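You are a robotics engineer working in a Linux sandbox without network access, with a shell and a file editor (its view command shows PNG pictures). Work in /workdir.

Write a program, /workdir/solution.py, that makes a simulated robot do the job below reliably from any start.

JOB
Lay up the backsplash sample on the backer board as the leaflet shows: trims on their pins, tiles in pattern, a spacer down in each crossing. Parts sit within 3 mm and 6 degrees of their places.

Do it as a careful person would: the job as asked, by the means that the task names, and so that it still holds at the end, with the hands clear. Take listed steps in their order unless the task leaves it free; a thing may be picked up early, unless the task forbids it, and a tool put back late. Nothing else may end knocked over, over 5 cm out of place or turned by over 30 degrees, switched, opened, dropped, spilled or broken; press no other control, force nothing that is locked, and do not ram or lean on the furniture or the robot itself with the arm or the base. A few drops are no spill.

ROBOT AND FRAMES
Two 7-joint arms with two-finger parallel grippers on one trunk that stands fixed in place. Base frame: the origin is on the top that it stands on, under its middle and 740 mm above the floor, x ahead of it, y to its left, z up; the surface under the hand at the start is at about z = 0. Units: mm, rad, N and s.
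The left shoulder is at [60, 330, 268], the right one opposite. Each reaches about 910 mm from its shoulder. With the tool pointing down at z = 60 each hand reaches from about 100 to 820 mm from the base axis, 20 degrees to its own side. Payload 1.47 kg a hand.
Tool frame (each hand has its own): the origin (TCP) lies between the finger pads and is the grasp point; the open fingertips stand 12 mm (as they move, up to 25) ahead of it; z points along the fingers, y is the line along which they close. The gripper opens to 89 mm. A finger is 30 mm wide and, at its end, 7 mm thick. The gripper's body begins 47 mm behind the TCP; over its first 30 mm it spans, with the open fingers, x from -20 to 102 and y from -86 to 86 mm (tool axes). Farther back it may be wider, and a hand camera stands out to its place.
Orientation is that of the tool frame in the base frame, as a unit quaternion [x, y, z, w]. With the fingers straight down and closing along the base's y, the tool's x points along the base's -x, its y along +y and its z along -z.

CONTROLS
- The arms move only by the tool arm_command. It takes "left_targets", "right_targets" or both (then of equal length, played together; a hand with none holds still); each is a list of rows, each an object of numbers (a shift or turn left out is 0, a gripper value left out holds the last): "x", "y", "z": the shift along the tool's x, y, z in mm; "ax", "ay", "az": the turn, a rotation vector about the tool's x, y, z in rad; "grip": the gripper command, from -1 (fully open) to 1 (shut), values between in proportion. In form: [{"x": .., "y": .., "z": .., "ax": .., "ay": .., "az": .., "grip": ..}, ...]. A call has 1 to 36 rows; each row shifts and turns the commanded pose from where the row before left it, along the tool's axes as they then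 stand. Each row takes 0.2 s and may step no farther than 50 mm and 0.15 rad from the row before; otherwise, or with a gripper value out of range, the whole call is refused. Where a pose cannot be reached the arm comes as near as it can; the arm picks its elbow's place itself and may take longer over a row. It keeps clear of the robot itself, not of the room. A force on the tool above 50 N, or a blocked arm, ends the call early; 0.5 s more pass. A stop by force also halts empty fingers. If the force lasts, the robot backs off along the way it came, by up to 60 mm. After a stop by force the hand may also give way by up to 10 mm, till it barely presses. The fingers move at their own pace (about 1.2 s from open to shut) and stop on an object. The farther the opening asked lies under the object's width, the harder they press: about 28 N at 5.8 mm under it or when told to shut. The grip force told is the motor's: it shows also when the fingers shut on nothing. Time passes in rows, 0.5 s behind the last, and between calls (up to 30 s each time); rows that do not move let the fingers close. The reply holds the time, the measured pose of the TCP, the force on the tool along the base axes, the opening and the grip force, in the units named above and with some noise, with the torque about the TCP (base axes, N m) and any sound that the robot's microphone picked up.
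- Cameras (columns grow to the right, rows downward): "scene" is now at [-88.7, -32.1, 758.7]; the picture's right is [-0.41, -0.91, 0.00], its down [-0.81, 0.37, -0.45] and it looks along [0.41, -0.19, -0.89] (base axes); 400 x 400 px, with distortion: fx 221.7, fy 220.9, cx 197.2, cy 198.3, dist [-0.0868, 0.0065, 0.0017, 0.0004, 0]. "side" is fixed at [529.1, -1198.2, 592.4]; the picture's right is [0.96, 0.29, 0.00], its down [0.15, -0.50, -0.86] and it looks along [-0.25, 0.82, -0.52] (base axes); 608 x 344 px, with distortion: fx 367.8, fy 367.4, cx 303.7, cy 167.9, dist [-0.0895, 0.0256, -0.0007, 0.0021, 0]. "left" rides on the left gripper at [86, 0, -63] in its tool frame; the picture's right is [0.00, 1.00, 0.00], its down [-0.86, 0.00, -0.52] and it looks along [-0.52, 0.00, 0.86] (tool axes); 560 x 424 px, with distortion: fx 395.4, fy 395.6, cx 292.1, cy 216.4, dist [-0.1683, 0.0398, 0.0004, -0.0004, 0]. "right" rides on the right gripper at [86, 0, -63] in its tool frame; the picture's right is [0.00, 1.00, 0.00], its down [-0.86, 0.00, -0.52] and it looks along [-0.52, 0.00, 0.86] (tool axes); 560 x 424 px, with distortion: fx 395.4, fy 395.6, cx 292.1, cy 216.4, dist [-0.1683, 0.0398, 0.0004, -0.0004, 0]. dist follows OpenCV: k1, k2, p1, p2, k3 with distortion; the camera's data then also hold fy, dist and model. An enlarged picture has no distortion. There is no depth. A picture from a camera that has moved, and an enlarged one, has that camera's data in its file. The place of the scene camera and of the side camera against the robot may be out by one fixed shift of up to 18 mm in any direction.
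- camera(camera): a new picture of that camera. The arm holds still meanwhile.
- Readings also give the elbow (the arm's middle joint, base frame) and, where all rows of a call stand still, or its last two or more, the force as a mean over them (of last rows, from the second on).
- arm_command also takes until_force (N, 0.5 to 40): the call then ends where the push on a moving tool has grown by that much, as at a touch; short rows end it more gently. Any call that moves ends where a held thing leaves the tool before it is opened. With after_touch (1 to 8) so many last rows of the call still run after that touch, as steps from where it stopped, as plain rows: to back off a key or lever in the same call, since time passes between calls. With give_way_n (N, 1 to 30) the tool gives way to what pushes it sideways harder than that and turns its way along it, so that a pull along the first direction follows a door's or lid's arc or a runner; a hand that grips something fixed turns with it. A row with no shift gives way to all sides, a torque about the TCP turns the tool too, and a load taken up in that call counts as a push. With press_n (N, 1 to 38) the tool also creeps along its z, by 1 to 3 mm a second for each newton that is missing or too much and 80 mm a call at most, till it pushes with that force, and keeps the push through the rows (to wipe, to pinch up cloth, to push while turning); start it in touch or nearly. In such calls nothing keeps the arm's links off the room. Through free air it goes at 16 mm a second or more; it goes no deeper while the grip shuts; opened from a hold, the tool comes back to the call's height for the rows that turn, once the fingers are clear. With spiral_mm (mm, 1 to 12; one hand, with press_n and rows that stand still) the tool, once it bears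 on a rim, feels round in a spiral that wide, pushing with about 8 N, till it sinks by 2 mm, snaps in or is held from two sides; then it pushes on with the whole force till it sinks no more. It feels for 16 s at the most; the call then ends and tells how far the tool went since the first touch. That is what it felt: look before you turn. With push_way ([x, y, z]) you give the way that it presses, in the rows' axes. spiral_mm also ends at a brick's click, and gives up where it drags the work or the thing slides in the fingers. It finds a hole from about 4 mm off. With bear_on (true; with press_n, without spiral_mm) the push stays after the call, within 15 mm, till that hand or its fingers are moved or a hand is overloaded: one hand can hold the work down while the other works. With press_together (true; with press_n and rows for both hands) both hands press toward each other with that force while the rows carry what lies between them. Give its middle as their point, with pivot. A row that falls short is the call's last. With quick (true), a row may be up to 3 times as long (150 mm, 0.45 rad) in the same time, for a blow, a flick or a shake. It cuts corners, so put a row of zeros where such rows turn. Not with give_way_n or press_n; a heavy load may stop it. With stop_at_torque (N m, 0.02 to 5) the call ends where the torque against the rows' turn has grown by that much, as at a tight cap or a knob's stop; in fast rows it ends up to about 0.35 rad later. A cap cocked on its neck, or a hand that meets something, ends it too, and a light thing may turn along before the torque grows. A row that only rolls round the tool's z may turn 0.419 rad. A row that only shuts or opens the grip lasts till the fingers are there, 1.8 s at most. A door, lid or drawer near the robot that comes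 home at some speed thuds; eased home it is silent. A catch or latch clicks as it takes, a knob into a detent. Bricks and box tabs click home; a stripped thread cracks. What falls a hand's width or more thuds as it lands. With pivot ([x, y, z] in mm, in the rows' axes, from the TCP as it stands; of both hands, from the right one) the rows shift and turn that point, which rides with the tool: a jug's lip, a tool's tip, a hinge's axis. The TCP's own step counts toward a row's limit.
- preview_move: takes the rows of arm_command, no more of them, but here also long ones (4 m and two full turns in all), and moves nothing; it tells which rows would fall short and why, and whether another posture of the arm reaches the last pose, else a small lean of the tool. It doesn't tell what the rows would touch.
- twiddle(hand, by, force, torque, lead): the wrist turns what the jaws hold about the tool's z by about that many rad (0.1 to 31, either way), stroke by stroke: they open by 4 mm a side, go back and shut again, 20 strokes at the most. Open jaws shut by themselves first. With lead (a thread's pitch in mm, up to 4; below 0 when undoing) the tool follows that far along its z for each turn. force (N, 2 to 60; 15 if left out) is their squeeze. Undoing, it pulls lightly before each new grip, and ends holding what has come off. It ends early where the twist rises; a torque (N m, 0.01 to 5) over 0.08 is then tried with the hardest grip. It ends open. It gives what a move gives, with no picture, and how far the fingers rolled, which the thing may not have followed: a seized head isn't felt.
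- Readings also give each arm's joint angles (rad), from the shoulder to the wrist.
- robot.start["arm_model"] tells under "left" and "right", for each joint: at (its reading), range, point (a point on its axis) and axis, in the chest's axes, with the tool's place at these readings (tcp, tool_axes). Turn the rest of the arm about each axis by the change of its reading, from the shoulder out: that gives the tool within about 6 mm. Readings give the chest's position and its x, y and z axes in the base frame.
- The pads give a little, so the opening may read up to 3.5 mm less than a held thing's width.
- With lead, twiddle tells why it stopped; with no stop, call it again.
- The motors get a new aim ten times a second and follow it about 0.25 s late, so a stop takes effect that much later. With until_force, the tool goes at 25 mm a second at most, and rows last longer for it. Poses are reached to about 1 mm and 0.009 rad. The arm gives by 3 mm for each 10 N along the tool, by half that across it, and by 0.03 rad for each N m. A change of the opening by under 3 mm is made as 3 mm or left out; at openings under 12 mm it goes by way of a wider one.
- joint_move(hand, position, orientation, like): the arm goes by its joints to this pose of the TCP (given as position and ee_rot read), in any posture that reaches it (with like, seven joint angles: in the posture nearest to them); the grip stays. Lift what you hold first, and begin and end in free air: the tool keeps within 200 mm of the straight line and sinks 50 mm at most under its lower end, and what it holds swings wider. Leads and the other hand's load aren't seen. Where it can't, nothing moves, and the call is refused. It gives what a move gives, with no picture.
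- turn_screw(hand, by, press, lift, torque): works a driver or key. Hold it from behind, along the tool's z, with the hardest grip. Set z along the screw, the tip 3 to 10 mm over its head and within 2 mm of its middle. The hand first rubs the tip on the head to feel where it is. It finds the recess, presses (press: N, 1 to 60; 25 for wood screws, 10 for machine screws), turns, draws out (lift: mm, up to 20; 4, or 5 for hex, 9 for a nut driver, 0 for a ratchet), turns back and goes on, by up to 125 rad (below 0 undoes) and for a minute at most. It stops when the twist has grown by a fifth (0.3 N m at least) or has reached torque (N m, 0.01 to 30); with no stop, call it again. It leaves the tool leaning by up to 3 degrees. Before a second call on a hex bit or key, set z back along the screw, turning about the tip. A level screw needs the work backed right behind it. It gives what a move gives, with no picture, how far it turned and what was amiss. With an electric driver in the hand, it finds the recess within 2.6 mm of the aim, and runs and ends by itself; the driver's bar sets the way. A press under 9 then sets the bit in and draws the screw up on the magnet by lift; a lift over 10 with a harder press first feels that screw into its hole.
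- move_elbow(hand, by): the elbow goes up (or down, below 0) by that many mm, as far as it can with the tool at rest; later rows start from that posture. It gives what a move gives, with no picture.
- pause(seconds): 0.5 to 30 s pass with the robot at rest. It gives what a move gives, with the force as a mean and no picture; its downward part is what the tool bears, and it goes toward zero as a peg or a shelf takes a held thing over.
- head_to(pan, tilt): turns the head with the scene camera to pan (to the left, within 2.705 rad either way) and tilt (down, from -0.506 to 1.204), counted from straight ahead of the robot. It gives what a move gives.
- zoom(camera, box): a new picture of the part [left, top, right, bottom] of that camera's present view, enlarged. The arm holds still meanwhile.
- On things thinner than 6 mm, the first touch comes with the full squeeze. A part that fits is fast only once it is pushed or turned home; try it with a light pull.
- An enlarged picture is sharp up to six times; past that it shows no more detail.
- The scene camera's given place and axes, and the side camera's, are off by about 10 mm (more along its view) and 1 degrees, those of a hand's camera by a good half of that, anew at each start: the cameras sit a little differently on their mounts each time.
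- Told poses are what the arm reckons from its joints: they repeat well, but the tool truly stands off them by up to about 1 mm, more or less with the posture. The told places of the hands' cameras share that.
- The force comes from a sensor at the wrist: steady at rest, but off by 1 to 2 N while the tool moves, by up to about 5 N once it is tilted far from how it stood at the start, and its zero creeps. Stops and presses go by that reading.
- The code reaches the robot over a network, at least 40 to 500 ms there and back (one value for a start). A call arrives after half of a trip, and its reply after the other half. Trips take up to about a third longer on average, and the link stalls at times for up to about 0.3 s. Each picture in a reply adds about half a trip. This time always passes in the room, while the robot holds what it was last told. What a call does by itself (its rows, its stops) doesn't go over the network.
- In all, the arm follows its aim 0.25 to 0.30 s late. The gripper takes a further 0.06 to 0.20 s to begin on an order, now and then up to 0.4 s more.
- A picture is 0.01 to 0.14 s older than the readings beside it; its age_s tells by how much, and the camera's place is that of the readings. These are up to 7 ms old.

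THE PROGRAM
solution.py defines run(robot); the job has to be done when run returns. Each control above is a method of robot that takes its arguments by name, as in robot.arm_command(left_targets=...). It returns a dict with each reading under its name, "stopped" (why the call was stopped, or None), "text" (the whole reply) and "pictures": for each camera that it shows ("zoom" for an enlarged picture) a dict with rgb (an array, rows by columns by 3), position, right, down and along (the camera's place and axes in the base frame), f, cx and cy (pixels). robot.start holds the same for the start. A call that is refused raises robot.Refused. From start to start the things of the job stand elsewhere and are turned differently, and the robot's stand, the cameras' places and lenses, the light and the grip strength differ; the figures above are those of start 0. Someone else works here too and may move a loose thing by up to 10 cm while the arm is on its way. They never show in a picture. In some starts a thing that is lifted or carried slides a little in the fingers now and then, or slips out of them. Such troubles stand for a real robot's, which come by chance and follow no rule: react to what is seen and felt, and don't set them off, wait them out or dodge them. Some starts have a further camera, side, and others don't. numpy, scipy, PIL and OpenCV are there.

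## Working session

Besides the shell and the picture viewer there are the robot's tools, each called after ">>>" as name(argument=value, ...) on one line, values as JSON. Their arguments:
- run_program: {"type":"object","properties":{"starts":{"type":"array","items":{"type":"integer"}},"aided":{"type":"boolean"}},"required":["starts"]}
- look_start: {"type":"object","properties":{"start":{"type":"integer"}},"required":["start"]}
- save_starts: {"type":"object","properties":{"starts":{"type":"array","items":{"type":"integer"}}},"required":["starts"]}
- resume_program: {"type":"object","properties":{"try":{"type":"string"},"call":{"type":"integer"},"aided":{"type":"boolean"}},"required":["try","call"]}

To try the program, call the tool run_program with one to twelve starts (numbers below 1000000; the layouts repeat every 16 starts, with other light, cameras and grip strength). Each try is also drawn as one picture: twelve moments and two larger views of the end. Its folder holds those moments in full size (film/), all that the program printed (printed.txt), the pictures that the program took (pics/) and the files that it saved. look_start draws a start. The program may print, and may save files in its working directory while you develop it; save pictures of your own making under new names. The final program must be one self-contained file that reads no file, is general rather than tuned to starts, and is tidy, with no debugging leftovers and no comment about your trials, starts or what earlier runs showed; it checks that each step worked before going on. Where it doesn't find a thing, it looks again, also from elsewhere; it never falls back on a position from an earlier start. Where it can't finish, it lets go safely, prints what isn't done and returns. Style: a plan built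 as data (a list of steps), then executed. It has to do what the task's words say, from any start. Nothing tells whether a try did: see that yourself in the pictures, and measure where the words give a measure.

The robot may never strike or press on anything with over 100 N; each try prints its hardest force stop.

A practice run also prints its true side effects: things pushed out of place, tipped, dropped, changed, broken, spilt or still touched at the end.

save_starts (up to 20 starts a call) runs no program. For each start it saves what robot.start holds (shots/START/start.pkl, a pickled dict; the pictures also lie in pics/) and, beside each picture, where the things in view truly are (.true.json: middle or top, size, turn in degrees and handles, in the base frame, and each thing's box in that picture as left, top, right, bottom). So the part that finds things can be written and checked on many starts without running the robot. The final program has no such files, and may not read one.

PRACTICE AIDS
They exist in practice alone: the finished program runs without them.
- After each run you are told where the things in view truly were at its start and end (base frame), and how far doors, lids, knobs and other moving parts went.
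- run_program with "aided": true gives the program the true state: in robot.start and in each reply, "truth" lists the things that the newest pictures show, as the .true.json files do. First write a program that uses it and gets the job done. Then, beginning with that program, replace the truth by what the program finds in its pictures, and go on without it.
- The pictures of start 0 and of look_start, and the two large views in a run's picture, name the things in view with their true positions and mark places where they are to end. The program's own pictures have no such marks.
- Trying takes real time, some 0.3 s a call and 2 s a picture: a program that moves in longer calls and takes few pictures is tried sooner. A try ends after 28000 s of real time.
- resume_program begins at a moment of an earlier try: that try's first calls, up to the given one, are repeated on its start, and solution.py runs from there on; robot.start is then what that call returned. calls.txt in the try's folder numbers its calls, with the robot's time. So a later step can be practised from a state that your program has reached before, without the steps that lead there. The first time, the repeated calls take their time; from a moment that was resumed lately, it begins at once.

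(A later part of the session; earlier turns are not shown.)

```bash
cd /workdir && cat src/p6_bench.py
```

```text
# ---------------------------------------------------------------------------- knowing the bench

SURVEY_HEIGHT = 315.0
LYING_FLAT = spread(8, 8, 0.5, 0.2, 0.2, 8)
PROPPED_UP = spread(8, 8, 3, 5, 4, 8)


class Bench(Mover):
    """Finds the board, the leaflet and the loose parts, and keeps track of them."""

    def __init__(self, robot):
        super().__init__(robot)
        self.board = None
        self.leaflet = None
        self.loose = []
        self.laid = {}              # step: its part's pose in the board's frame
        self.viewpoints = []
        self.cells = None           # points all over the bench round the board
        self.is_table = None        # at which of them the table's wood has been seen

    def low_things(self, but=None):
        solids = [part.solid for part in self.loose if part is not but]
        return solids + self.board_solids(self.board) if self.board is not None else solids

    def board_solids(self, board):
        laid = [step.kind.body.at(board @ at) for step, at in self.laid.items()]
        return [SLAB.at(board), BATTEN.at(board), *laid]

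    def spacer_solids(self):
        laid = [SPACER.body.at(self.board @ at) for step, at in self.laid.items() if step.kind is SPACER]
        return laid + [part.solid for part in self.loose if part.kind.is_spacer]

    def on_board(self, part):
        return SLAB.at(self.board).distance(apply(at_height(level(part.at), 1), part.kind.footprint(-3))).min() == 0

    @staticmethod
    def ground(points, solids):
        """The height of the highest of the solids under each point."""
        middle = points.mean(axis=0)
        reach = norm(points - middle).max() + 40
        return np.max([np.zeros(len(points)),
                       *(solid.top(points) for solid in solids if solid.distance(middle) < reach)], axis=0)

    def resting(self, kind, at, solids):
        """The pose in which a part comes to rest at this place, on the table and the solids."""
        spots = kind.footprint(-2)
        heights = self.ground(apply(level(at), spots), solids)
        if np.ptp(heights) < 1:
            return at_height(level(at), heights.max())
        rise_x, rise_y, z = linprog((0, 0, 1), -(spots + (0, 0, 1)), -heights, bounds=(None, None)).x
        return at_height(level(at), z) @ twist([0, 0, 0, *np.arctan([rise_y, -rise_x]), 0])

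    def screens(self):
        """The tall things that stand in the way of a view."""
        solids = [*HEAD_POST, *(arm.column_shape for arm in self.arms)]
        return solids if self.leaflet is None else [*solids, LEAFLET_SHAPE.at(self.leaflet)]

    # Choosing views.

    def look_at(self, points, height, weights=None, arm=None, yaw=None):
        """Take a picture, from a place not used before, that shows as many of the points as can be."""
        weights = np.ones(len(points)) if weights is None else weights
        points, weights = points[weights > 0], weights[weights > 0]
        yaws = np.arange(12) * PI / 6 if yaw is None else yaw + np.array([-0.6, -0.3, 0, 0.3, 0.6])
        lows, highs = points.min(axis=0) - 250, points.max(axis=0) + 250
        places = lattice(*(np.arange(lows[k], highs[k], height / 6 + 10) for k in (0, 1)), yaws)
        radii = [norm(places[:, :2] - each.base) for each in ([arm] if arm else self.arms)]
        places = places[np.any([(radius > 230) & (radius < 740 - height / 3.3) for radius in radii], axis=0)]
        places = places[places[:, 0] > -80]
        for used_by, used in self.viewpoints:
            if arm in (None, used_by) and abs(used[2, 3] - height) < 40:
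                places = places[(norm(places[:, :2] - used[:2, 3]) > 70)
                                | (np.abs(wrap(places[:, 2] - heading(used))) > 0.7)]
        ahead = np.stack([np.cos(places[:, 2]), np.sin(places[:, 2])], axis=1)
        aside, eyes, drop = ahead[:, ::-1] * (-1, 1), places[:, :2] + 86 * ahead, height + 64
        back = ((eyes * ahead).sum(axis=1)[:, None] - ahead @ points[:, :2].T) / drop
        side = np.abs((eyes * aside).sum(axis=1)[:, None] - aside @ points[:, :2].T) / drop
        worth = np.clip(np.minimum(np.minimum(back * 10, (1 - back) * 6), (0.58 + 0.3 * back - side) * 6), 0, 1)
        routes = []
        for k in np.argsort(worth @ weights)[::-1][:250]:
            hidden = np.any([solid.hides((*eyes[k], drop), points) for solid in self.screens()], axis=0)
            tool = pose(*places[k, :2], height, places[k, 2]) @ FINGERS_DOWN
            routes.append(Route([tool], WIDEST, -(worth[k] * ~hidden) @ weights, arm))
        best = min((route.cost for route in routes), default=0)
        route = self.enter([replace(route, cost=-12 * route.cost / best) for route in routes if route.cost < 0])
        if route is None:
            return None
        self.viewpoints.append((route.arm, route.stops[0]))
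        return route.arm.picture()

    def sweep(self, points, height, weights=None, most=16):
        """Pictures from one place after another till all the points have been seen."""
        weights = np.ones(len(points)) if weights is None else weights.copy()
        for _ in range(most):
            picture = self.look_at(points, height, weights) if weights.max() > 0.05 else None
            if picture is None:
                return
            yield picture
            shown = [picture.shows(points + shift, self.screens()) & (norm(points - picture.eye) < 1.5 * picture.eye[2])
                     for shift in lattice((-25, 25), (-25, 25), (0,))]
            weights *= np.where(np.all(shown, axis=0), 0, np.where(np.any(shown, axis=0), 0.3, 0.93))

    # The board.

    def spot_board(self, picture):
        """The board's rough pose in a picture and how sure that is."""
        view = TopView(picture, BOARD_TOP, 5, self.screens())
        grey = has_hue(view.tones, ((-0.14, 0.11), (-0.14, 0.13))) & view.valid
        seeds = cv2.blur((grey | ~view.valid).astype(np.float32), (31, 31)) > (0.0 if self.laid else 0.8)
        seeds &= cv2.blur(grey.astype(np.float32), (61, 61)) > 0.1
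        found = view.scan(BOARD_PROBES, NOT_WOOD, seeds, np.arange(0, 2 * PI, 0.05), 0.45)
        return found[0] if found else (None, 0)

    def board_points(self, board):
        return apply(board, lattice(np.linspace(-215, 215, 11), np.linspace(-145, 145, 7), (BOARD_TOP,)))

    def find_board(self):
        front = lattice(np.arange(100, 701, 50), np.arange(-600, 601, 50), (0,))
        weights = np.exp(-(norm(front - (330, 0, 0)) / 500) ** 2)
        for picture in itertools.chain(self.sweep(front, SAFE_HEIGHT, weights), self.sweep(front, SAFE_HEIGHT)):
            board, sureness = self.spot_board(picture)
            for _ in range(2):
                if board is not None and sureness < 0.8:
                    picture = self.look_at(self.board_points(board), SAFE_HEIGHT)
                    board, sureness = self.spot_board(picture) if picture else (None, 0)
            if sureness > 0.72:
                self.board = board
                return
        raise Setback("the board was not found")

    def fit_board(self, picture, guess, spreads, reach, covers=()):
        """Fit the board together with the parts that are laid on it."""
        bodies, sketch = self.board_solids(np.eye(4)), BOARD_SKETCH
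        for body in bodies[2:]:
            sketch = sketch[body.distance(sketch[:, 0]) > 4.5]
        sketch = np.concatenate([sketch] + [placed_sketch(at, laid.kind.model.sketch)
                                            for laid, at in self.laid.items() if laid.kind is not SPACER])
        solids = [*self.screens(), *(solid.grown(3) for solid in (*covers, *(p.solid for p in self.loose)))]
        return picture.fit(Model(sketch, bodies), guess, spreads, reach, solids, pivot=picture.tool)

    def calibrate(self, arm, views):
        """Work out from pictures of the board how the hand's camera sits, and where the board is."""
        def errors(change):
            board = self.board @ pose(change[6], change[7], 0, change[8])
            return np.concatenate([picture.errors(match, board, picture.told @ twist(own) @ twist(change[:6]))
                                   for (picture, match), own in zip(views, change[9:].reshape(-1, 6))])

        spreads = np.concatenate([spread(6, 6, 8, 0.6, 0.6, 0.6), (15, 15, 0.05),
                                  *[spread(0.5, 0.5, 0.5, 0.08, 0.08, 0.08)] * len(views)])
        change = settle(errors, spreads, 20)
        arm.mount, arm.board = twist(change[:6]), self.board @ pose(change[6], change[7], 0, change[8])

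    def learn_camera(self, arm, views, height, yaws):
        """Add views of the board to an arm's calibration.  Gives their pictures."""
        pictures = []
        for yaw in yaws:
            picture = self.look_at(self.board_points(self.board), height, arm=arm, yaw=yaw)
            if picture is None:
                continue
            pictures.append(picture)
            guess = self.board if arm.board is None else arm.board
            loose = spread(8, 8, 6, 0.8, 0.8, 1.5) / (1 if len(views) < 2 else 2)
            fit = self.fit_board(picture, guess, loose, 16 if len(views) < 2 else 8)
            if fit.hits < 40 or fit.support < 0.35:
                continue
            face = apply(fit.at, lattice(np.linspace(-170, 170, 25), np.linspace(-80, 100, 13), (BOARD_TOP,)))
            face = face[picture.shows(face, self.screens())]
            if not views and len(face):
                arm.grey = arm.grey + np.median(picture.tones(face), axis=0)
            views.append((picture, fit.match))
            self.calibrate(arm, views)
        return pictures

    def register(self, picture, covers=()):
        """The board's pose as this very picture shows it."""
        fit = self.fit_board(picture, picture.arm.board, spread(1.2, 1.2, 0.8, 0.25, 0.25, 0.4), 3.5, covers)
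        if fit.support < 0.4 and fit.match.in_view > 25:
            raise Setback("the board is not where it was")
        return fit.at

    def refind_board(self):
        """Follow the board to where it has been moved."""
        before = self.board
        self.find_board()
        for height, reach in ((SAFE_HEIGHT, 16), (160, 6)):
            self.add_to_worktop(self.board_points(self.board))
            picture = self.look_at(self.board_points(self.board), height)
            fit = picture and self.fit_board(picture, self.board, spread(8, 8, 1, 0.2, 0.2, 3), reach)
            if not fit or fit.support < 0.4:
                self.board = before
                raise Setback("the board was not found again")
            self.board = at_height(level(fit.at), 0)
        for arm in self.arms:
            arm.board = self.board @ inverse(before) @ arm.board

    # The leaflet.

    def find_leaflet(self, pictures):
        """Find the card's lower edge behind the board; from then on the hands may go low."""
        behind = apply(self.board, lattice(np.arange(-340, 341, 40), (170, 210, 250), (0,)))
        yaws = heading(self.board) + np.arange(-0.4, 0.41, 0.02)
        more = (self.look_at(behind, SAFE_HEIGHT, arm=pictures[0].arm) for _ in range(8))
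        fits = []
        for picture in filter(None, itertools.chain(pictures, more)):
            view = TopView(picture, 3, 4, self.screens())
            local = apply(inverse(self.board), view.points)
            seeds = (np.abs(local[..., 0]) < 260) & (np.abs(local[..., 1] - 250) < 110)
            for guess, _ in view.scan(LEAFLET_PROBES, NOT_WOOD, seeds, yaws, 0.5)[:1]:
                fit = picture.fit(CARD_MODEL, guess, spread(10, 5, 0.3, 0.1, 0.1, 2), 14, self.screens())
                corners = picture.shows(apply(fit.at, lattice((-225, 225), (0,), (0,))), self.screens())
                fits.append((fit.merit * (1 + corners.sum()), fit.at))
                behind = apply(fit.at, lattice(np.linspace(-260, 260, 9), (-30, 30), (0,)))
            if fits and fits[-1][0] > 125:
                break
        if not fits:
            raise Setback("the leaflet was not found")
        self.leaflet = max(fits, key=lambda entry: entry[0])[1]
        self.tall += [CARD.at(self.leaflet), CARD_FOOT.at(self.leaflet)]
        self.add_to_worktop(self.board_points(self.board))

    # The loose parts.

    def surroundings(self, kind, guess):
        """The board and the parts other than the one of this kind at the guess; the latter also by themselves."""
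        others = [part for part in self.loose if not part.may_be(kind, guess)]
        others += [Part(step.kind, self.board @ at) for step, at in self.laid.items()]
        return [SLAB.at(self.board), BATTEN.at(self.board), *(part.solid for part in others)], others

    def sound_fit(self, picture, kind, guess, starts, spreads, known):
        """The best fit from the starts that is well seen, rests on something and has the kind's colour."""
        solids, others = self.surroundings(kind, guess)
        screens = self.screens() + solids
        twins = [part.solid.grown(1.5).as_backdrop() for part in others if part.kind.hue == kind.hue]
        sight = apply(guess, (0, 0, kind.height)) - picture.eye
        starts = [pose(*sight[:2] * (start - guess)[2, 3] / sight[2]) @ start for start in starts]
        for fit in sorted((picture.fit(kind.model, start, spreads, 7, screens + twins) for start in starts),
                          key=lambda each: -each.merit):
            if fit.hits < 18 or fit.pinning < 3 or fit.support < (0.55 if fit.at[2, 3] < 1.5 or known else 0.65):
                continue
            underside = apply(fit.at, kind.footprint(-3))
            sunk = (self.ground(underside, self.board_solids(self.board)) - underside[:, 2]).max()
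            afloat = (underside[:, 2] - self.ground(underside, solids)).min()
            if (sunk < (11 if kind is SPACER else 4) and afloat < 4
                    and (known and kind is not WHITE or self.has_colour(picture, kind, fit.at, screens))):
                return fit
        return None

    def propped_poses(self, kind, guess, solids):
        """Poses in which a part near a guessed place may lean on what is round it."""
        if tilt(guess) > 0.02:
            yield guess
        if np.ptp(self.ground(apply(level(guess), kind.footprint(15)), solids)) > 1:
            rest = self.resting(kind, guess, solids)
            yield rest
            for roll, pitch in ((0.25, 0), (0.5, 0), (0, 0.15), (0.25, 0.15), (0.25, -0.15)):
                middle = at_height(level(guess), max(np.sin([abs(pitch), roll]) @ kind.body.half[:2], rest[2, 3]))
                yield from (middle @ twist([0, 0, 0, side * roll, side * pitch, 0]) for side in (-1, 1))

    def measure(self, picture, kind, guess, known):
        """Fit a loose part near a guess.  It counts as propped or fallen only where that clearly shows."""
        def fit_from(as_kind, changes):
            starts = [at_height(level(guess), floor) @ change for floor in floors for change in changes]
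            return self.sound_fit(picture, as_kind, guess, starts, LYING_FLAT, known)

        solids = self.surroundings(kind, guess)[0]
        heights = self.ground(apply(level(guess), kind.footprint(-2)), solids).round()
        floors = {heights.min(), np.median(heights)} if kind.is_spacer else {heights.min()}
        kind = SPACER if kind.is_spacer else kind
        fit = fit_from(kind, [pose(yaw=k * PI / 10) for k in range(5 if kind is SPACER else 1)])
        if kind is not SPACER and (fit is None or fit.pinning < 8):         # its ends may lie out of reach
            fit = fit_from(kind, [pose(x) for x in range(-36, 37, 12)])
        if fit is None or fit.support < 0.88:
            if kind is SPACER:
                odd = fit_from(FALLEN, [pose(yaw=k * PI / 6) for k in range(12)])
            else:
                odd = self.sound_fit(picture, kind, guess, self.propped_poses(kind, guess, solids), PROPPED_UP, known)
            if odd and (fit is None or odd.support > fit.support + 0.12):
                if kind is not SPACER:
                    return Part(kind, odd.at, norm(odd.at[:3, 3] - picture.eye))
                kind, fit = FALLEN, odd
        if fit is None:
            return None
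        floor = min(floors, key=lambda z: abs(z - fit.at[2, 3]))
        return Part(kind, at_height(level(fit.at), floor), norm(fit.at[:3, 3] - picture.eye))

    @staticmethod
    def has_colour(picture, kind, at, solids):
        face = apply(at, kind.footprint(-4, kind.height - 14 * kind.is_spacer))
        shown = picture.shows(face, solids)
        if shown.mean() < 0.4:
            return False
        tones = picture.tones(face[shown])
        if kind is WHITE:       # the board has its hue, but is darker
            return has_hue(tones, kind.hue).mean() > 0.6 and (at[2, 3] < 1.5 or tones.mean() > 0.2)
        return has_hue(tones, kind.hue).mean() > 0.25

    def guesses(self, picture):
        """Kinds and rough poses of what looks like parts: on the table, and of lacking kinds on the board."""
        for z, kinds in ((0, KINDS), (15, self.lacking() if self.laid else ())):
            view = kinds and TopView(picture, z + 10, 2.0, self.screens())
            for kind in kinds:
                for guess in view.guesses(kind):
                    place = guess[:3, 3]
                    from_board = SLAB.at(self.board).distance(place)
                    wanted = from_board < 40 if z else from_board > 0 and norm(self.cells - place).min() < 30
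                    if wanted and norm(place - picture.eye) < 1.7 * picture.eye[2]:
                        yield kind, at_height(guess, z + 10 - kind.height if kind is not SPACER else z)

    def is_laid(self, kind, at):
        return any(step.kind.width == kind.width and apart(at, self.board @ laid) < (18 if step.kind is kind else 8)
                   for step, laid in self.laid.items())

    def note(self, picture, wanted=None):
        """Bring the list of loose parts up to date with a picture, which has to show the wanted part."""
        shown = picture.shows(self.cells, self.screens() + self.board_solids(self.board))
        self.is_table |= shown & has_hue(picture.tones(self.cells), WOOD_HUE)
        found = []
        for kind, guess in itertools.chain([(wanted.kind, wanted.at)] if wanted else [], self.guesses(picture)):
            if self.is_laid(kind, guess) or any(apart(guess, part.at) < 10 for part in found):
                continue
            fresh = self.measure(picture, kind, guess, wanted is not None and guess is wanted.at)
            if fresh and not (self.is_laid(kind, fresh.at)
                              or any(apart(fresh.at, part.at) < 14 or part.may_be(kind, fresh.at) for part in found)):
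                found.append(fresh)
        kind = wanted and wanted.kind
        for part in list(self.loose):
            fresh = [each for each in found if part.may_be(each.kind, each.at)]
            if fresh:
                self.merge(part, fresh[0], part is wanted)
                found.remove(fresh[0])
            elif part is wanted or self.in_plain_view(picture, part):
                self.loose.remove(part)
        for part in found:
            if not self.on_board(part) or part.kind.hue in [each.hue for each in self.lacking()]:
                self.loose.append(part)
                self.add_to_worktop(apply(part.at, part.kind.footprint(0)))
        if wanted and (wanted not in self.loose or wanted.kind is not kind):
            raise Setback(f"the {kind.name} is not where it was")

    @staticmethod
    def merge(part, fresh, wanted):
        if fresh.kind is GREEN or fresh.seen_from < 220:        # a glint can make green look white from afar
            part.kind = fresh.kind
        if wanted or fresh.seen_from < 1.15 * part.seen_from or apart(fresh.at, part.at) > 5:
            part.at, part.seen_from = turned_like(fresh.at, part.at, part.kind.symmetry), fresh.seen_from

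    def in_plain_view(self, picture, part):
        points = apply(part.at, part.kind.footprint(3, part.kind.height))
        near = norm(part.at[:3, 3] - picture.eye) < max(1.1 * part.seen_from, 230)
        return near and picture.shows(points, self.screens() + self.low_things(part)).mean() > 0.9

    def open_steps(self):
        return [step for step in PLAN if step not in self.laid]

    def lacking(self):
        needed = [step.kind for step in self.open_steps()]
        have = [SPACER if part.kind is FALLEN else part.kind for part in self.loose]
        return [kind for kind in KINDS if have.count(kind) < needed.count(kind)]

    def search(self, kinds, near=None):
        """Look over the bench, first round a place if one is given, till no part of these kinds is lacking."""
        free = np.min([solid.distance(self.cells) for solid in (*self.screens(), SLAB.at(self.board))], axis=0) > 0
        weights = free * np.exp(-(norm(self.cells - self.board[:3, 3]) / 550) ** 2)
        sweeps = [self.sweep(self.cells, height, weights) for height in (SURVEY_HEIGHT, 0.7 * SURVEY_HEIGHT)]
        if near is not None:
            self.viewpoints = []
            around = lattice(np.arange(-120, 121, 30), np.arange(-120, 121, 30), (0,))
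            sweeps.insert(0, self.sweep(around[norm(around) < 125] + (*near[:2], 0), 200, most=3))
        pictures = itertools.chain(*sweeps)
        while set(self.lacking()) & set(kinds):
            picture = next(pictures, None)
            if picture is None:
                return
            self.note(picture)

    def survey(self):
        for arm in self.arms:
            arm.follow([at_height(arm.aim, SAFE_HEIGHT)])
        for arm in sorted(self.arms, key=lambda each: -abs(each.polar(each.tool)[1])):
            self.park(arm)
        self.find_board()
        self.cells = apply(self.board, lattice(np.arange(-600, 601, 40), np.arange(-440, 441, 40), (0,)))
        self.is_table = np.zeros(len(self.cells), bool)
        pictures = []
        for arm in sorted(self.arms, key=lambda each: each.polar(self.board)[0]):
            views, outward = [], arm.polar(self.board)[1]
            pictures += self.learn_camera(arm, views, SAFE_HEIGHT, outward + np.array([-1.6, 1.6]))
            if self.leaflet is None:
                self.board = self.board if arm.board is None else arm.board
                self.find_leaflet(list(pictures))
            pictures += self.learn_camera(arm, views, 160, outward + np.array([2.4, 0.8, -0.8, -2.4]))
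            if arm.board is None:
                raise Setback(f"the {arm.side} camera could not be calibrated")
        for picture in pictures:
            self.note(picture)
        self.search(KINDS)
```

```bash
cd /workdir && cat src/p7_handler.py
```

```text
# ------------------------------------------------------------------------------- handling parts

HOVER_HEIGHT = 15.0         # a held part is lined up this far over its place
SLID = spread(5, 0.4, 2, 0.5, 0.005, 0.5)               # how a part may have shifted between the pads
SPACER_SLID = spread(3, 0.4, 0.02, 0.005, 0.005, 4)
TIPPED = spread(0, 0, 2, 0.5, 5, 0)
DRAG_LEANS = (0, -0.35, 0.35, 0.6)


class Handler(Bench):
    """Picks parts up, carries them, sets them down and slides them."""

    def __init__(self, robot):
        super().__init__(robot)
        self.held = None            # the route on which a part is in the fingers
        self.snags = []             # grasps on the way to which a finger met something unseen
        self.variety = 0.0          # grows with each setback, so that other routes get their turn
        self.chance = np.random.default_rng(0)

    def carry_routes(self, part, place=None, plain=False):
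        """Ways to pick a part up and, if a place is given, to set it down there."""
        kind, flat, routes = part.kind, level(part.at), []
        grips = [(kind.shifts[0], kind.leans[0], 12)] if plain else itertools.product(kind.shifts, kind.leans, (12, 6))
        turns = [0] if place is None else np.arange(0, 2 * PI, kind.symmetry)
        tip_height = kind.tip_height + 2.5 * (tilt(part.at) > 0.02)
        for (shift, lean, room), side, turn in itertools.product(grips, range(kind.sides), turns):
            hold = (pose(yaw=2 * PI * side / kind.sides) @ pose(shift, 0, tip_height + 11 * abs(lean))
                    @ FINGERS_DOWN @ pitched(lean) @ pose(z=-fingertip(kind.width)))
            if any(alike(part.at @ hold, snag, 12, 25) for snag in self.snags):
                continue
            stops = [at_height(flat @ hold, LOOK_HEIGHT + flat[2, 3]), part.at @ hold,
                     at_height(flat, CARRY_HEIGHT) @ hold]
            cost = abs(shift) / 10 + 40 * abs(lean) + (12 - room) / 3 + self.variety * self.chance.random()
            if place is not None:
                above = at_height(place @ pose(yaw=turn), CARRY_HEIGHT)
                end = place @ pose(yaw=turn) @ (RIGHTED if kind is FALLEN else pose())
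                stops += [above @ hold, raised(end, HOVER_HEIGHT) @ hold, end @ hold]
                cost += apart(flat, end) / 300 + abs(wrap(heading(above) - heading(flat))) / 3
                if not kind.is_spacer and (end @ hold)[:2, 0] @ (end - self.board)[:2, 3] > 50:
                    cost += 2.5         # from outside, the camera would see the trim in front of the tile's end
            routes.append(Route(stops, kind.width + room, cost, part=part, hold=hold, turn=turn))
        return routes

    def approach(self, parts, routes_for):
        """Bring a hand over one of the parts and look at it closely.  Gives the route on, or None."""
        route = self.enter([route for part in parts for route in routes_for(part)])
        if route is None:
            return None
        for _ in range(4):
            arm, part, viewpoint = route.arm, route.part, route.arm.aim
            self.note(arm.picture(), part)
            route = self.enter(routes_for(part))
            if route is None:
                raise Setback(f"a {part.kind.name} lies otherwise than it seemed")
            if route.arm is arm and alike(arm.aim, viewpoint, 35, 50):
                return route
        raise Setback("no steady way to a part was found")

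    def pick_up(self, route):
        arm, part, drop = route.arm, route.part, 28
        arm.go(raised(route.stops[GRASP], drop))
        self.note(arm.picture(), part)
        grasp = part.at @ route.hold
        if not alike(grasp, route.stops[GRASP], 5, 20 if part.kind.is_spacer else 5):
            raise Setback(f"the {part.kind.name} has moved")
        if not alike(raised(grasp, drop), arm.aim, 1, 1):
            arm.go(raised(grasp, drop))
        if arm.feel_down(drop, 5) > 2.5:
            self.snags += [grasp, grasp @ pose(yaw=PI)]
            raise Setback("a finger met something on its way down")
        arm.set_opening(part.kind.width - 7)
        if abs(arm.opening - part.kind.width + 0.5) > 3:
            arm.set_opening(route.opening)
            raise Setback(f"the fingers did not close on the {part.kind.name}")
        route.hold = inverse(part.at) @ at_height(grasp, arm.tool[2, 3])
        self.loose.remove(part)
        self.held = route

    def still_holds(self):
        return self.held is not None and self.held.arm.opening > self.held.part.kind.width - 4.5

    def check_hold(self):
        if not self.still_holds():
            raise Setback(f"the {self.held.part.kind.name} slipped out")

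    def carry(self):
        route = self.held
        route.arm.go(*route.legs[LIFT], route.stops[LIFT], *route.legs[CARRY], route.stops[CARRY], *route.legs[HOVER])
        self.check_hold()

    def in_hand(self, picture):
        """Where the held part is.  It counts as tipped between the pads only where that clearly shows."""
        route, kind = self.held, self.held.part.kind
        alike_behind = [solid.grown(2).as_backdrop() for solid in self.spacer_solids() if kind is SPACER]

        def worth(fit):
            return fit.support * (fit.pinning > 6) - apart(fit.at, picture.tool @ inverse(route.hold)) / 300

        def best_fit(slides, pitches, spreads):
            guesses = [picture.tool @ pose(slide, 0, 15) @ pitched(pitch) @ pose(z=-15) @ inverse(route.hold)
                       for slide in slides for pitch in pitches]
            return max((picture.fit(kind.model, guess, spreads, 4, alike_behind, guess @ pose(yaw=heading(route.hold)))
                        for guess in guesses), key=worth)

        slid = SPACER_SLID if kind is SPACER else SLID
        fit = best_fit((0, -6, 6), (0,), slid)
        if worth(fit) < 0.75:
            tipped = best_fit(range(-32, 33, 8), (0, -0.12, 0.12, -0.25, 0.25), np.maximum(slid, TIPPED))
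            fit = tipped if worth(tipped) > worth(fit) + 0.2 else fit
        if worth(fit) < 0.5:
            raise Setback(f"the {kind.name} is not seen between the fingers")
        route.hold = inverse(fit.at) @ picture.tool
        return fit.at

    def let_go(self, part):
        """Open the fingers and lift them off what they held, which is now that loose part."""
        arm = self.held.arm
        arm.set_opening(part.kind.width + RELEASE)
        self.held = None
        self.loose.append(part)
        arm.go(raised(arm.aim, 24))

    def put_down(self, part, tool):
        """Lower the held part onto whatever is under it, which is expected with the tool at that pose."""
        arm = self.held.arm
        arm.feel_down((arm.aim - tool)[2, 3] + 4, 3, slowly=9)
        self.let_go(part)

    def put_back(self):
        """Return the held part along its way to where it lay."""
        route, arm = self.held, self.held.arm
        way = [route.stops[LIFT], *route.legs[CARRY]]
        reached = np.argmin([apart(arm.aim, each) + 50 * norm(untwist(inverse(arm.aim) @ each)[3:]) for each in way])
        arm.follow([at_height(arm.aim, way[0][2, 3]), *way[reached::-1]])
        at = self.resting(route.part.kind, arm.tool @ inverse(route.hold), self.low_things())
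        self.put_down(Part(route.part.kind, at), at @ route.hold)

    # Parts that cannot be taken straight to their place.

    def free_spots(self, part, near):
        """Poses on the bare table where the part has room, the nearest first."""
        cells, solids = self.cells[self.off_worktop(self.cells) < -35], self.low_things(part) + self.screens()
        around = part.kind.footprint(22, 1)
        for cell in cells[np.argsort(norm(cells - near))]:
            if self.is_table[norm(self.cells - cell) < part.kind.body.half[0] + 10].all():
                for turn in np.arange(0, part.kind.symmetry, PI / 4):
                    spot = pose(*cell, heading(self.board) + turn)
                    if all(solid.distance(apply(spot, around)).min() > 0 for solid in solids):
                        yield spot

    def move_aside(self, parts, onward=None):
        """Take one of the parts to a free spot, from which it can go on to a place if one is given."""
        for part in parts:
            if not self.possible(self.carry_routes(part)):
                continue
            near = (part.at + (part.at if onward is None else onward))[:3, 3] / 2
            for spot in itertools.islice(self.free_spots(part, near), 120):
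                if onward is not None and not self.possible(self.carry_routes(Part(part.kind, spot), onward, True)):
                    continue
                route = self.approach([part], lambda each, spot=spot: self.carry_routes(each, spot))
                if route is not None:
                    self.pick_up(route)
                    self.carry()
                    self.put_down(Part(SPACER if part.kind is FALLEN else part.kind, spot), route.stops[SEAT])
                    return True
        return False

    def touches(self, part, alongs, leans):
        """Poses, in a part's frame and with their costs, in which shut fingers can press on it."""
        yaws = [*(heading(part.at) + np.arange(8) * PI / 4), *(arm.polar(part.at)[1] for arm in self.arms)]
        return [(inverse(part.at) @ pose(*apply(part.at, (along, 0, part.kind.height + 3)), yaw) @ FINGERS_DOWN
                 @ pitched(lean) @ pose(10 * np.sign(lean), 0, -fingertip(0)), 8 * abs(lean) + abs(along) / 8 + k % 2 / 2)
                for along in alongs for lean in leans for k, yaw in enumerate(yaws)]

    def drag_routes(self, part, shift, touches):
        """Ways to slide a part under the fingertips."""
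        return [Route([raised(part.at @ touch, 60 if norm(shift) > 14 else 30), part.at @ touch, pose(*shift) @ part.at @ touch],
                      0, cost + self.variety * self.chance.random(), part=part) for touch, cost in touches]

    @staticmethod
    def drag(route):
        """Slide the route's part from its second stop to its third."""
        arm, (above, start, end) = route.arm, route.stops
        shift = end @ inverse(start)
        arm.go(raised(start, 4))
        arm.feel_down(12, 3)
        arm.follow([shift @ arm.aim], step=5, press_n=4, push_way=(-arm.aim[2, :3]).tolist())
        route.part.at = shift @ route.part.at
        arm.aim = arm.tool
        arm.follow([at_height(arm.aim, above[2, 3])])
        arm.aim = arm.tool

    def slid(self, part, shift):
        """The part as it would lie after sliding that far, or None if it would run into something."""
        solids, at, count = self.low_things(part), part.at, int(norm(shift) / 8) + 1
        rim = part.kind.footprint(-1 if norm(shift) < 40 else 4)

        def overlap(frame):
            points = apply(frame, rim)
            screened = any(solid.distance(points).min() == 0 for solid in self.screens())
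            return np.inf if screened else (self.ground(points, solids) - points[:, 2]).clip(2).sum() - 2 * len(rim)

        for _ in range(count):
            moved = pose(*shift / count) @ at
            if overlap(moved) > overlap(at) + 1:
                return None
            at = self.resting(part.kind, moved, solids)
        return Part(part.kind, at)

    def drag_clear(self, parts, by):
        """Slide one of the parts about that far, best toward the board, to where it lies flat and can be taken."""
        for part in parts:
            end = max(part.kind.body.half[0] - 15, 0)
            touches = [touch for touch in self.touches(part, {0, -end, end}, DRAG_LEANS)
                       if self.possible(self.drag_routes(part, (0, 0), [touch]))]
            shifts = [apply(pose(yaw=heading(part.at) + k * PI / 8), (length, 0, 0))[:2]
                      for length in (16, 30, 45, 70, 100, 150) for k in range(16) if touches]
            for shift in sorted(shifts, key=lambda s: abs(norm(s) - by) + 0.6 * apart(pose(*s) @ part.at, self.board)):
                short_of_it = self.slid(part, shift) and self.slid(part, 0.75 * shift)
                if (not short_of_it or tilt(short_of_it.at) > 0.02 or not self.possible(
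                        [replace(route, part=part) for route in self.carry_routes(short_of_it, plain=True)])):
                    continue
                route = self.approach([part], lambda each: self.drag_routes(each, shift, touches))
                if route is not None:
                    self.drag(route)
                    part.at = self.resting(part.kind, part.at, self.low_things(part))
                    self.note(route.arm.picture(), part)
                    return True
        return False

    def fetch(self, kind, place):
        """Pick up a part of the kind and bring it over the place, clearing the board of strays first."""
        for attempt in range(8):
            strays = [part for part in self.loose if self.on_board(part)]
            parts = (strays or [part for part in self.loose if part.kind is kind]
                     or [part for part in self.loose if part.kind.hue == kind.hue])
            in_the_way = len(strays) > 1 or any(part.kind is not kind for part in parts)
            route = None if in_the_way else self.approach(parts, lambda part: self.carry_routes(part, place))
            if route is not None:
                self.pick_up(route)
                self.carry()
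                return
            if not (self.move_aside(parts, None if in_the_way else place) or self.drag_clear(parts, min(25 + 20 * attempt, 70))):
                break
        self.loose = [part for part in self.loose if part not in parts]      # they have to be looked for afresh
        raise Setback(f"no {kind.name} can be brought to its place")
```

```bash
cd /workdir && cat src/p8_job.py
```

```text
# -------------------------------------------------------------------------------------- the job

ATTEMPTS = 10
ON_BOARD = spread(3, 3, 0.02, 0.01, 0.01, 3)
ALLOWED = 2.4               # the misfit at which a part no longer counts as laid
PECKS = ((0, 0), (0, 0), (1, 0), (-1, 0), (0, 1), (0, -1), (1, 1), (-1, -1), (1, -1), (-1, 1))


class Job(Handler):
    """Lays the parts on the board and checks them there."""

    def target(self, step):
        """Where the step's part is to be set down, in the board's frame."""
        if step.kind is not SPACER:
            return pose(y=step.lead) @ step.place
        corners = np.vstack([apply(at, lattice(*((-half, half) for half in laid.kind.body.half[:2]), (0,)))
                             for laid, at in self.laid.items() if laid.lead])
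        nearest = np.sort(corners[np.argsort(norm(corners - step.place[:3, 3]))[:4]], axis=0)
        return pose(*nearest[1:3].mean(axis=0))         # the middle of what the four tiles leave open

    def line_up(self, place):
        """The tool pose that puts the held part at the place, from pictures that show part and board."""
        arm, kind = self.held.arm, self.held.part.kind
        for _ in range(3):
            picture = arm.picture()
            at = self.in_hand(picture)
            board = self.register(picture, [kind.body.at(at)])
            seen = inverse(board) @ at
            seen = level(seen) if tilt(seen) < 0.035 else seen
            board = level(board)
            goal = board @ place @ pose(yaw=self.held.turn) @ inverse(seen) @ inverse(board) @ picture.tool
            if tilt(goal) > 0.36 or apart(goal, picture.tool) > 40:
                raise Setback(f"the {kind.name} has slid too far in the fingers")
            if alike(raised(goal, HOVER_HEIGHT), picture.tool, 3, 2):
                break
            arm.go(raised(goal, HOVER_HEIGHT))
        return goal

    def seat(self, step, place):
        """Lower the held part till it is down, starting afresh whenever it lands on something."""
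        arm = self.held.arm
        inward = -2.5 * np.sign(step.x) * (step.lead > 0)        # keeps a tile off the trim beside it
        for x, y in PECKS:
            goal = self.line_up(place)
            start = pose(*self.board[:2, :2] @ (x + inward, y), HOVER_HEIGHT - 3) @ goal
            arm.go_exactly(start)
            short = arm.feel_down(HOVER_HEIGHT, 4 if step.lead else 7)
            self.check_hold()
            if short < 7:
                break
            arm.go(raised(arm.aim, 5), raised(goal, HOVER_HEIGHT))
        else:
            raise Setback(f"the {step.kind.name} does not go down")
        if step.lead:
            arm.go_exactly(at_height(goal, arm.tool[2, 3] + 0.5))

    def fit_on_board(self, picture, kind, at, board, but=None):
        """Fit a part near a pose in the board's frame, minding what stands in front of it."""
        solids = [BATTEN.at(board), *(step.kind.body.at(board @ laid) for step, laid in self.laid.items() if step is not but),
                  *(part.solid for part in self.loose if apart(part.at, board @ at) > 10)]
        solids = [solid.grown(1.5) for solid in solids] + self.screens()
        fits = []
        for x, y in ((0, 0), (6, 0), (-6, 0), (0, 6), (0, -6)):
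            fits.append(picture.fit(kind.model, board @ pose(x, y) @ at_height(at, BOARD_TOP), ON_BOARD, 4, solids))
            if fits[0].support > 0.85:
                break
        return max(fits, key=lambda fit: fit.merit - 4 * (fit is not fits[0]))

    def gauge(self, picture, part, pinning=0):
        """Measure a part that lies on the board.  Gives its pose in the board's frame, and that frame."""
        board = self.register(picture)
        fit = self.fit_on_board(picture, part.kind, inverse(self.board) @ part.at, board)
        if fit.support < 0.55 or fit.pinning < pinning:
            raise Setback(f"the {part.kind.name} does not lie where it was put")
        at = at_height(level(inverse(board) @ fit.at), BOARD_TOP)
        part.at = self.board @ at
        return at, level(board)

    def close_view(self, step):
        """A picture from straight over a part's inner end, where its height does not distort the measure."""
        routes, half = [], step.kind.body.half[0] * (step.lead > 0)
        for end in (-np.sign(step.x),) if step.x else (-1, 1):
            for yaw, back, cost in ((PI * (end < 0), 78, 0), (PI / 2, 45, 2), (-PI / 2, 45, 2)):
                tool = self.board @ pose(step.x + half * end, step.y, 78, yaw) @ pose(-back) @ FINGERS_DOWN
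                routes.append(Route([tool], self.active.opening, cost + self.variety * self.chance.random()))
        route = self.enter(routes)
        if route is None:
            raise Setback(f"there is no view of the {step.name}")
        return route.arm.picture()

    def push_home(self, step, part, at, board):
        """Close the joint by pushing the tile with the back of a finger, where there is room for that."""
        def tool(y, lift, opening, turn):
            y += (step.kind.width + opening) / 2 + FINGER_THICKNESS
            z = BOARD_TOP + 3 + lift + fingertip(opening)
            return at_height(board @ pose(at[0, 3], y, 0, turn), z) @ FINGERS_DOWN

        route = self.enter([
            Route([tool(y, lift, opening, turn) for y, lift in ((at[1, 3] + 6, 20), (at[1, 3] + 6, 0), (step.y + 3, 0))],
                  opening, cost, part=part) for opening, cost in ((14, 0), (0, 1)) for turn in (0, PI)])
        if route is None:
            return
        arm = route.arm
        if arm.feel_down(20, 5) > 2:
            raise Setback("a finger met something on its way down")
        arm.follow([route.stops[2]], step=3, until_force=6)
        left = 2
        for _ in range(5):
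            part.at = self.board @ pose(at[0, 3], step.y + left, BOARD_TOP)
            left = self.gauge(arm.picture(), part)[0][1, 3] - step.y
            if left < 0.5:
                break
            arm.follow([pose(*self.board[:2, 1] * -0.9 * left) @ arm.aim], step=2, until_force=6)
            left *= 0.2
        part.at = self.board @ pose(at[0, 3], step.y + left, BOARD_TOP)
        back = pose(*self.board[:2, 1] * 3) @ arm.aim
        arm.go(back, raised(back, 35))

    def true_up(self, step, part):
        """Slide a tile under a fingertip till it measures right.  Gives its last measure."""
        for tolerance in (1.0, 1.1, 1.3, 1.6, 2.0, np.inf):
            at, _ = self.gauge(self.close_view(step), part, pinning=5)
            if self.misfit(step, at) < tolerance:
                return at
            askew = abs(wrap(heading(at))) > 0.02
            points = lattice((-36, 36) if askew else (0,), (0,), (0,))
            errors = apply(step.place, points) - apply(at, points)
            worst = norm(errors).argmax()
            touches = self.touches(part, points[worst, :1], DRAG_LEANS)
            route = self.enter(self.drag_routes(part, self.board[:2, :2] @ errors[worst, :2], touches))
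            if route is None:
                return at
            self.drag(route)

    @staticmethod
    def misfit(step, at):
        """How far a part is off its place: the larger of its shift in mm and its turn in degrees."""
        turn = np.degrees(wrap(heading(at) - step.yaw, step.kind.symmetry))
        return max(apart(at, step.place), abs(turn) / (2.5 if step.kind is SPACER else 1))

    def is_set_down(self, step, part):
        """Whether the part lies flat on the board at the step's place, or square and straight in front of it."""
        at = inverse(self.board) @ part.at
        lead = np.clip(at[1, 3] - step.y, 0, 2 * step.lead)
        return (part.kind is step.kind and abs(at[2, 3] - BOARD_TOP) < 2 and tilt(at) < 0.02
                and self.misfit(step, pose(y=-lead) @ at) < (7 if step.lead else 3.5))

    def finish(self, step, part, picture):
        """Measure a part that is set down and bring a tile home; then it counts as laid."""
        part.at = turned_like(part.at, self.board @ step.place, step.kind.symmetry)
        at, board = self.gauge(picture, part)
        if step.lead and self.is_set_down(step, part) and not self.is_locked(step):
            if at[1, 3] - step.y > 5:
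                self.push_home(step, part, at, board)
            at = self.true_up(step, part)
        if self.misfit(step, at) > ALLOWED:
            raise Setback(f"the {step.name} is off its place")
        self.loose.remove(part)
        self.laid[step] = at

    def lay(self, step):
        for part in self.loose:
            if self.variety < 3 and self.is_set_down(step, part):
                self.finish(step, part, self.close_view(step))
                return
        place = self.target(step)
        self.fetch(step.kind, self.board @ place)
        self.seat(step, place)
        part = Part(step.kind, self.board @ place)
        self.let_go(part)
        self.finish(step, part, self.active.picture())

    def is_locked(self, step):
        """Whether a spacer holds the step's tile, and hides its end."""
        return step.lead and any(other.kind is SPACER and abs(other.x - step.x) < 60 and abs(other.y - step.y) < 35
                                 for other in self.laid)

    def doubtful_steps(self):
        """The steps whose parts look shifted in some picture of the whole board, and right in none."""
        self.viewpoints, doubted, cleared = [], set(), set()
        for picture in self.sweep(apply(self.board, [at[:3, 3] for at in self.laid.values()]), 170, most=4):
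            board = self.register(picture)
            self.note(picture)
            for step, at in self.laid.items():
                fit = self.fit_on_board(picture, step.kind, at, board, but=step)
                shifted = self.misfit(step, inverse(board) @ fit.at) > max(2.2, self.misfit(step, at) + 0.7)
                if fit.support < 0.4 or shifted and not self.is_locked(step):
                    doubted.update([step] * (fit.match.in_view > 30))
                elif fit.hits > 20 and (fit.pinning > 3 or self.is_locked(step)):
                    cleared.add(step)
        return [step for step in PLAN if step in doubted - cleared]

    def look_over(self):
        """Check what is laid and not covered.  A tile that has shifted is slid back."""
        try:
            steps = self.doubtful_steps()
        except Setback:
            self.refind_board()
            steps = self.doubtful_steps()
        for step in steps:
            part = Part(step.kind, self.board @ self.laid[step])
            over_it = apply(part.at, step.kind.footprint(0, step.kind.height + 3))
            if all(other.solid.distance(over_it).min() > 4 for other in self.loose):
                del self.laid[step]
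                self.loose.append(part)
                self.finish(step, part, self.close_view(step))

    def empty_hand(self):
        """Let go of whatever is held, at a safe place, and lift the hand."""
        if self.still_holds():
            self.put_back()
        self.held = None
        if self.active is not None:
            self.withdraw(self.active)

    def recover(self, step):
        """After a setback: free the hand, check the board and find the part for the step again."""
        near = self.active.tool[:3, 3]
        self.empty_hand()
        self.search([step.kind], near)
        if self.laid:
            self.look_over()

    def work(self):
        """Do the first open step of the plan till none is left, trying each again after setbacks."""
        setbacks, troubled = dict.fromkeys(PLAN, 0), False
        while self.open_steps():
            step = self.open_steps()[0]
            self.variety = setbacks[step] // 2 * 2.0
            try:
                if troubled:
                    self.recover(step)
                else:
                    self.lay(step)
                    if step.then_check:
                        self.look_over()
                    self.snags = []
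                troubled = False
            except Setback:
                setbacks[step] += 1
                if setbacks[step] == ATTEMPTS:
                    raise
                troubled = True

    def stand_clear(self):
        try:
            self.empty_hand()
        except Setback as setback:
            print(f"While letting go: {setback}.")
        if self.active is not None:
            self.park(self.active)


def run(robot):
    job = Job(robot)
    try:
        job.survey()
        job.work()
    except Setback as setback:
        print(f"Stopped: {setback}.")
    job.stand_clear()
    missing = [step.name for step in job.open_steps()]
    print("Not done: " + "; ".join(missing) if missing else "The sample is laid up.")
```

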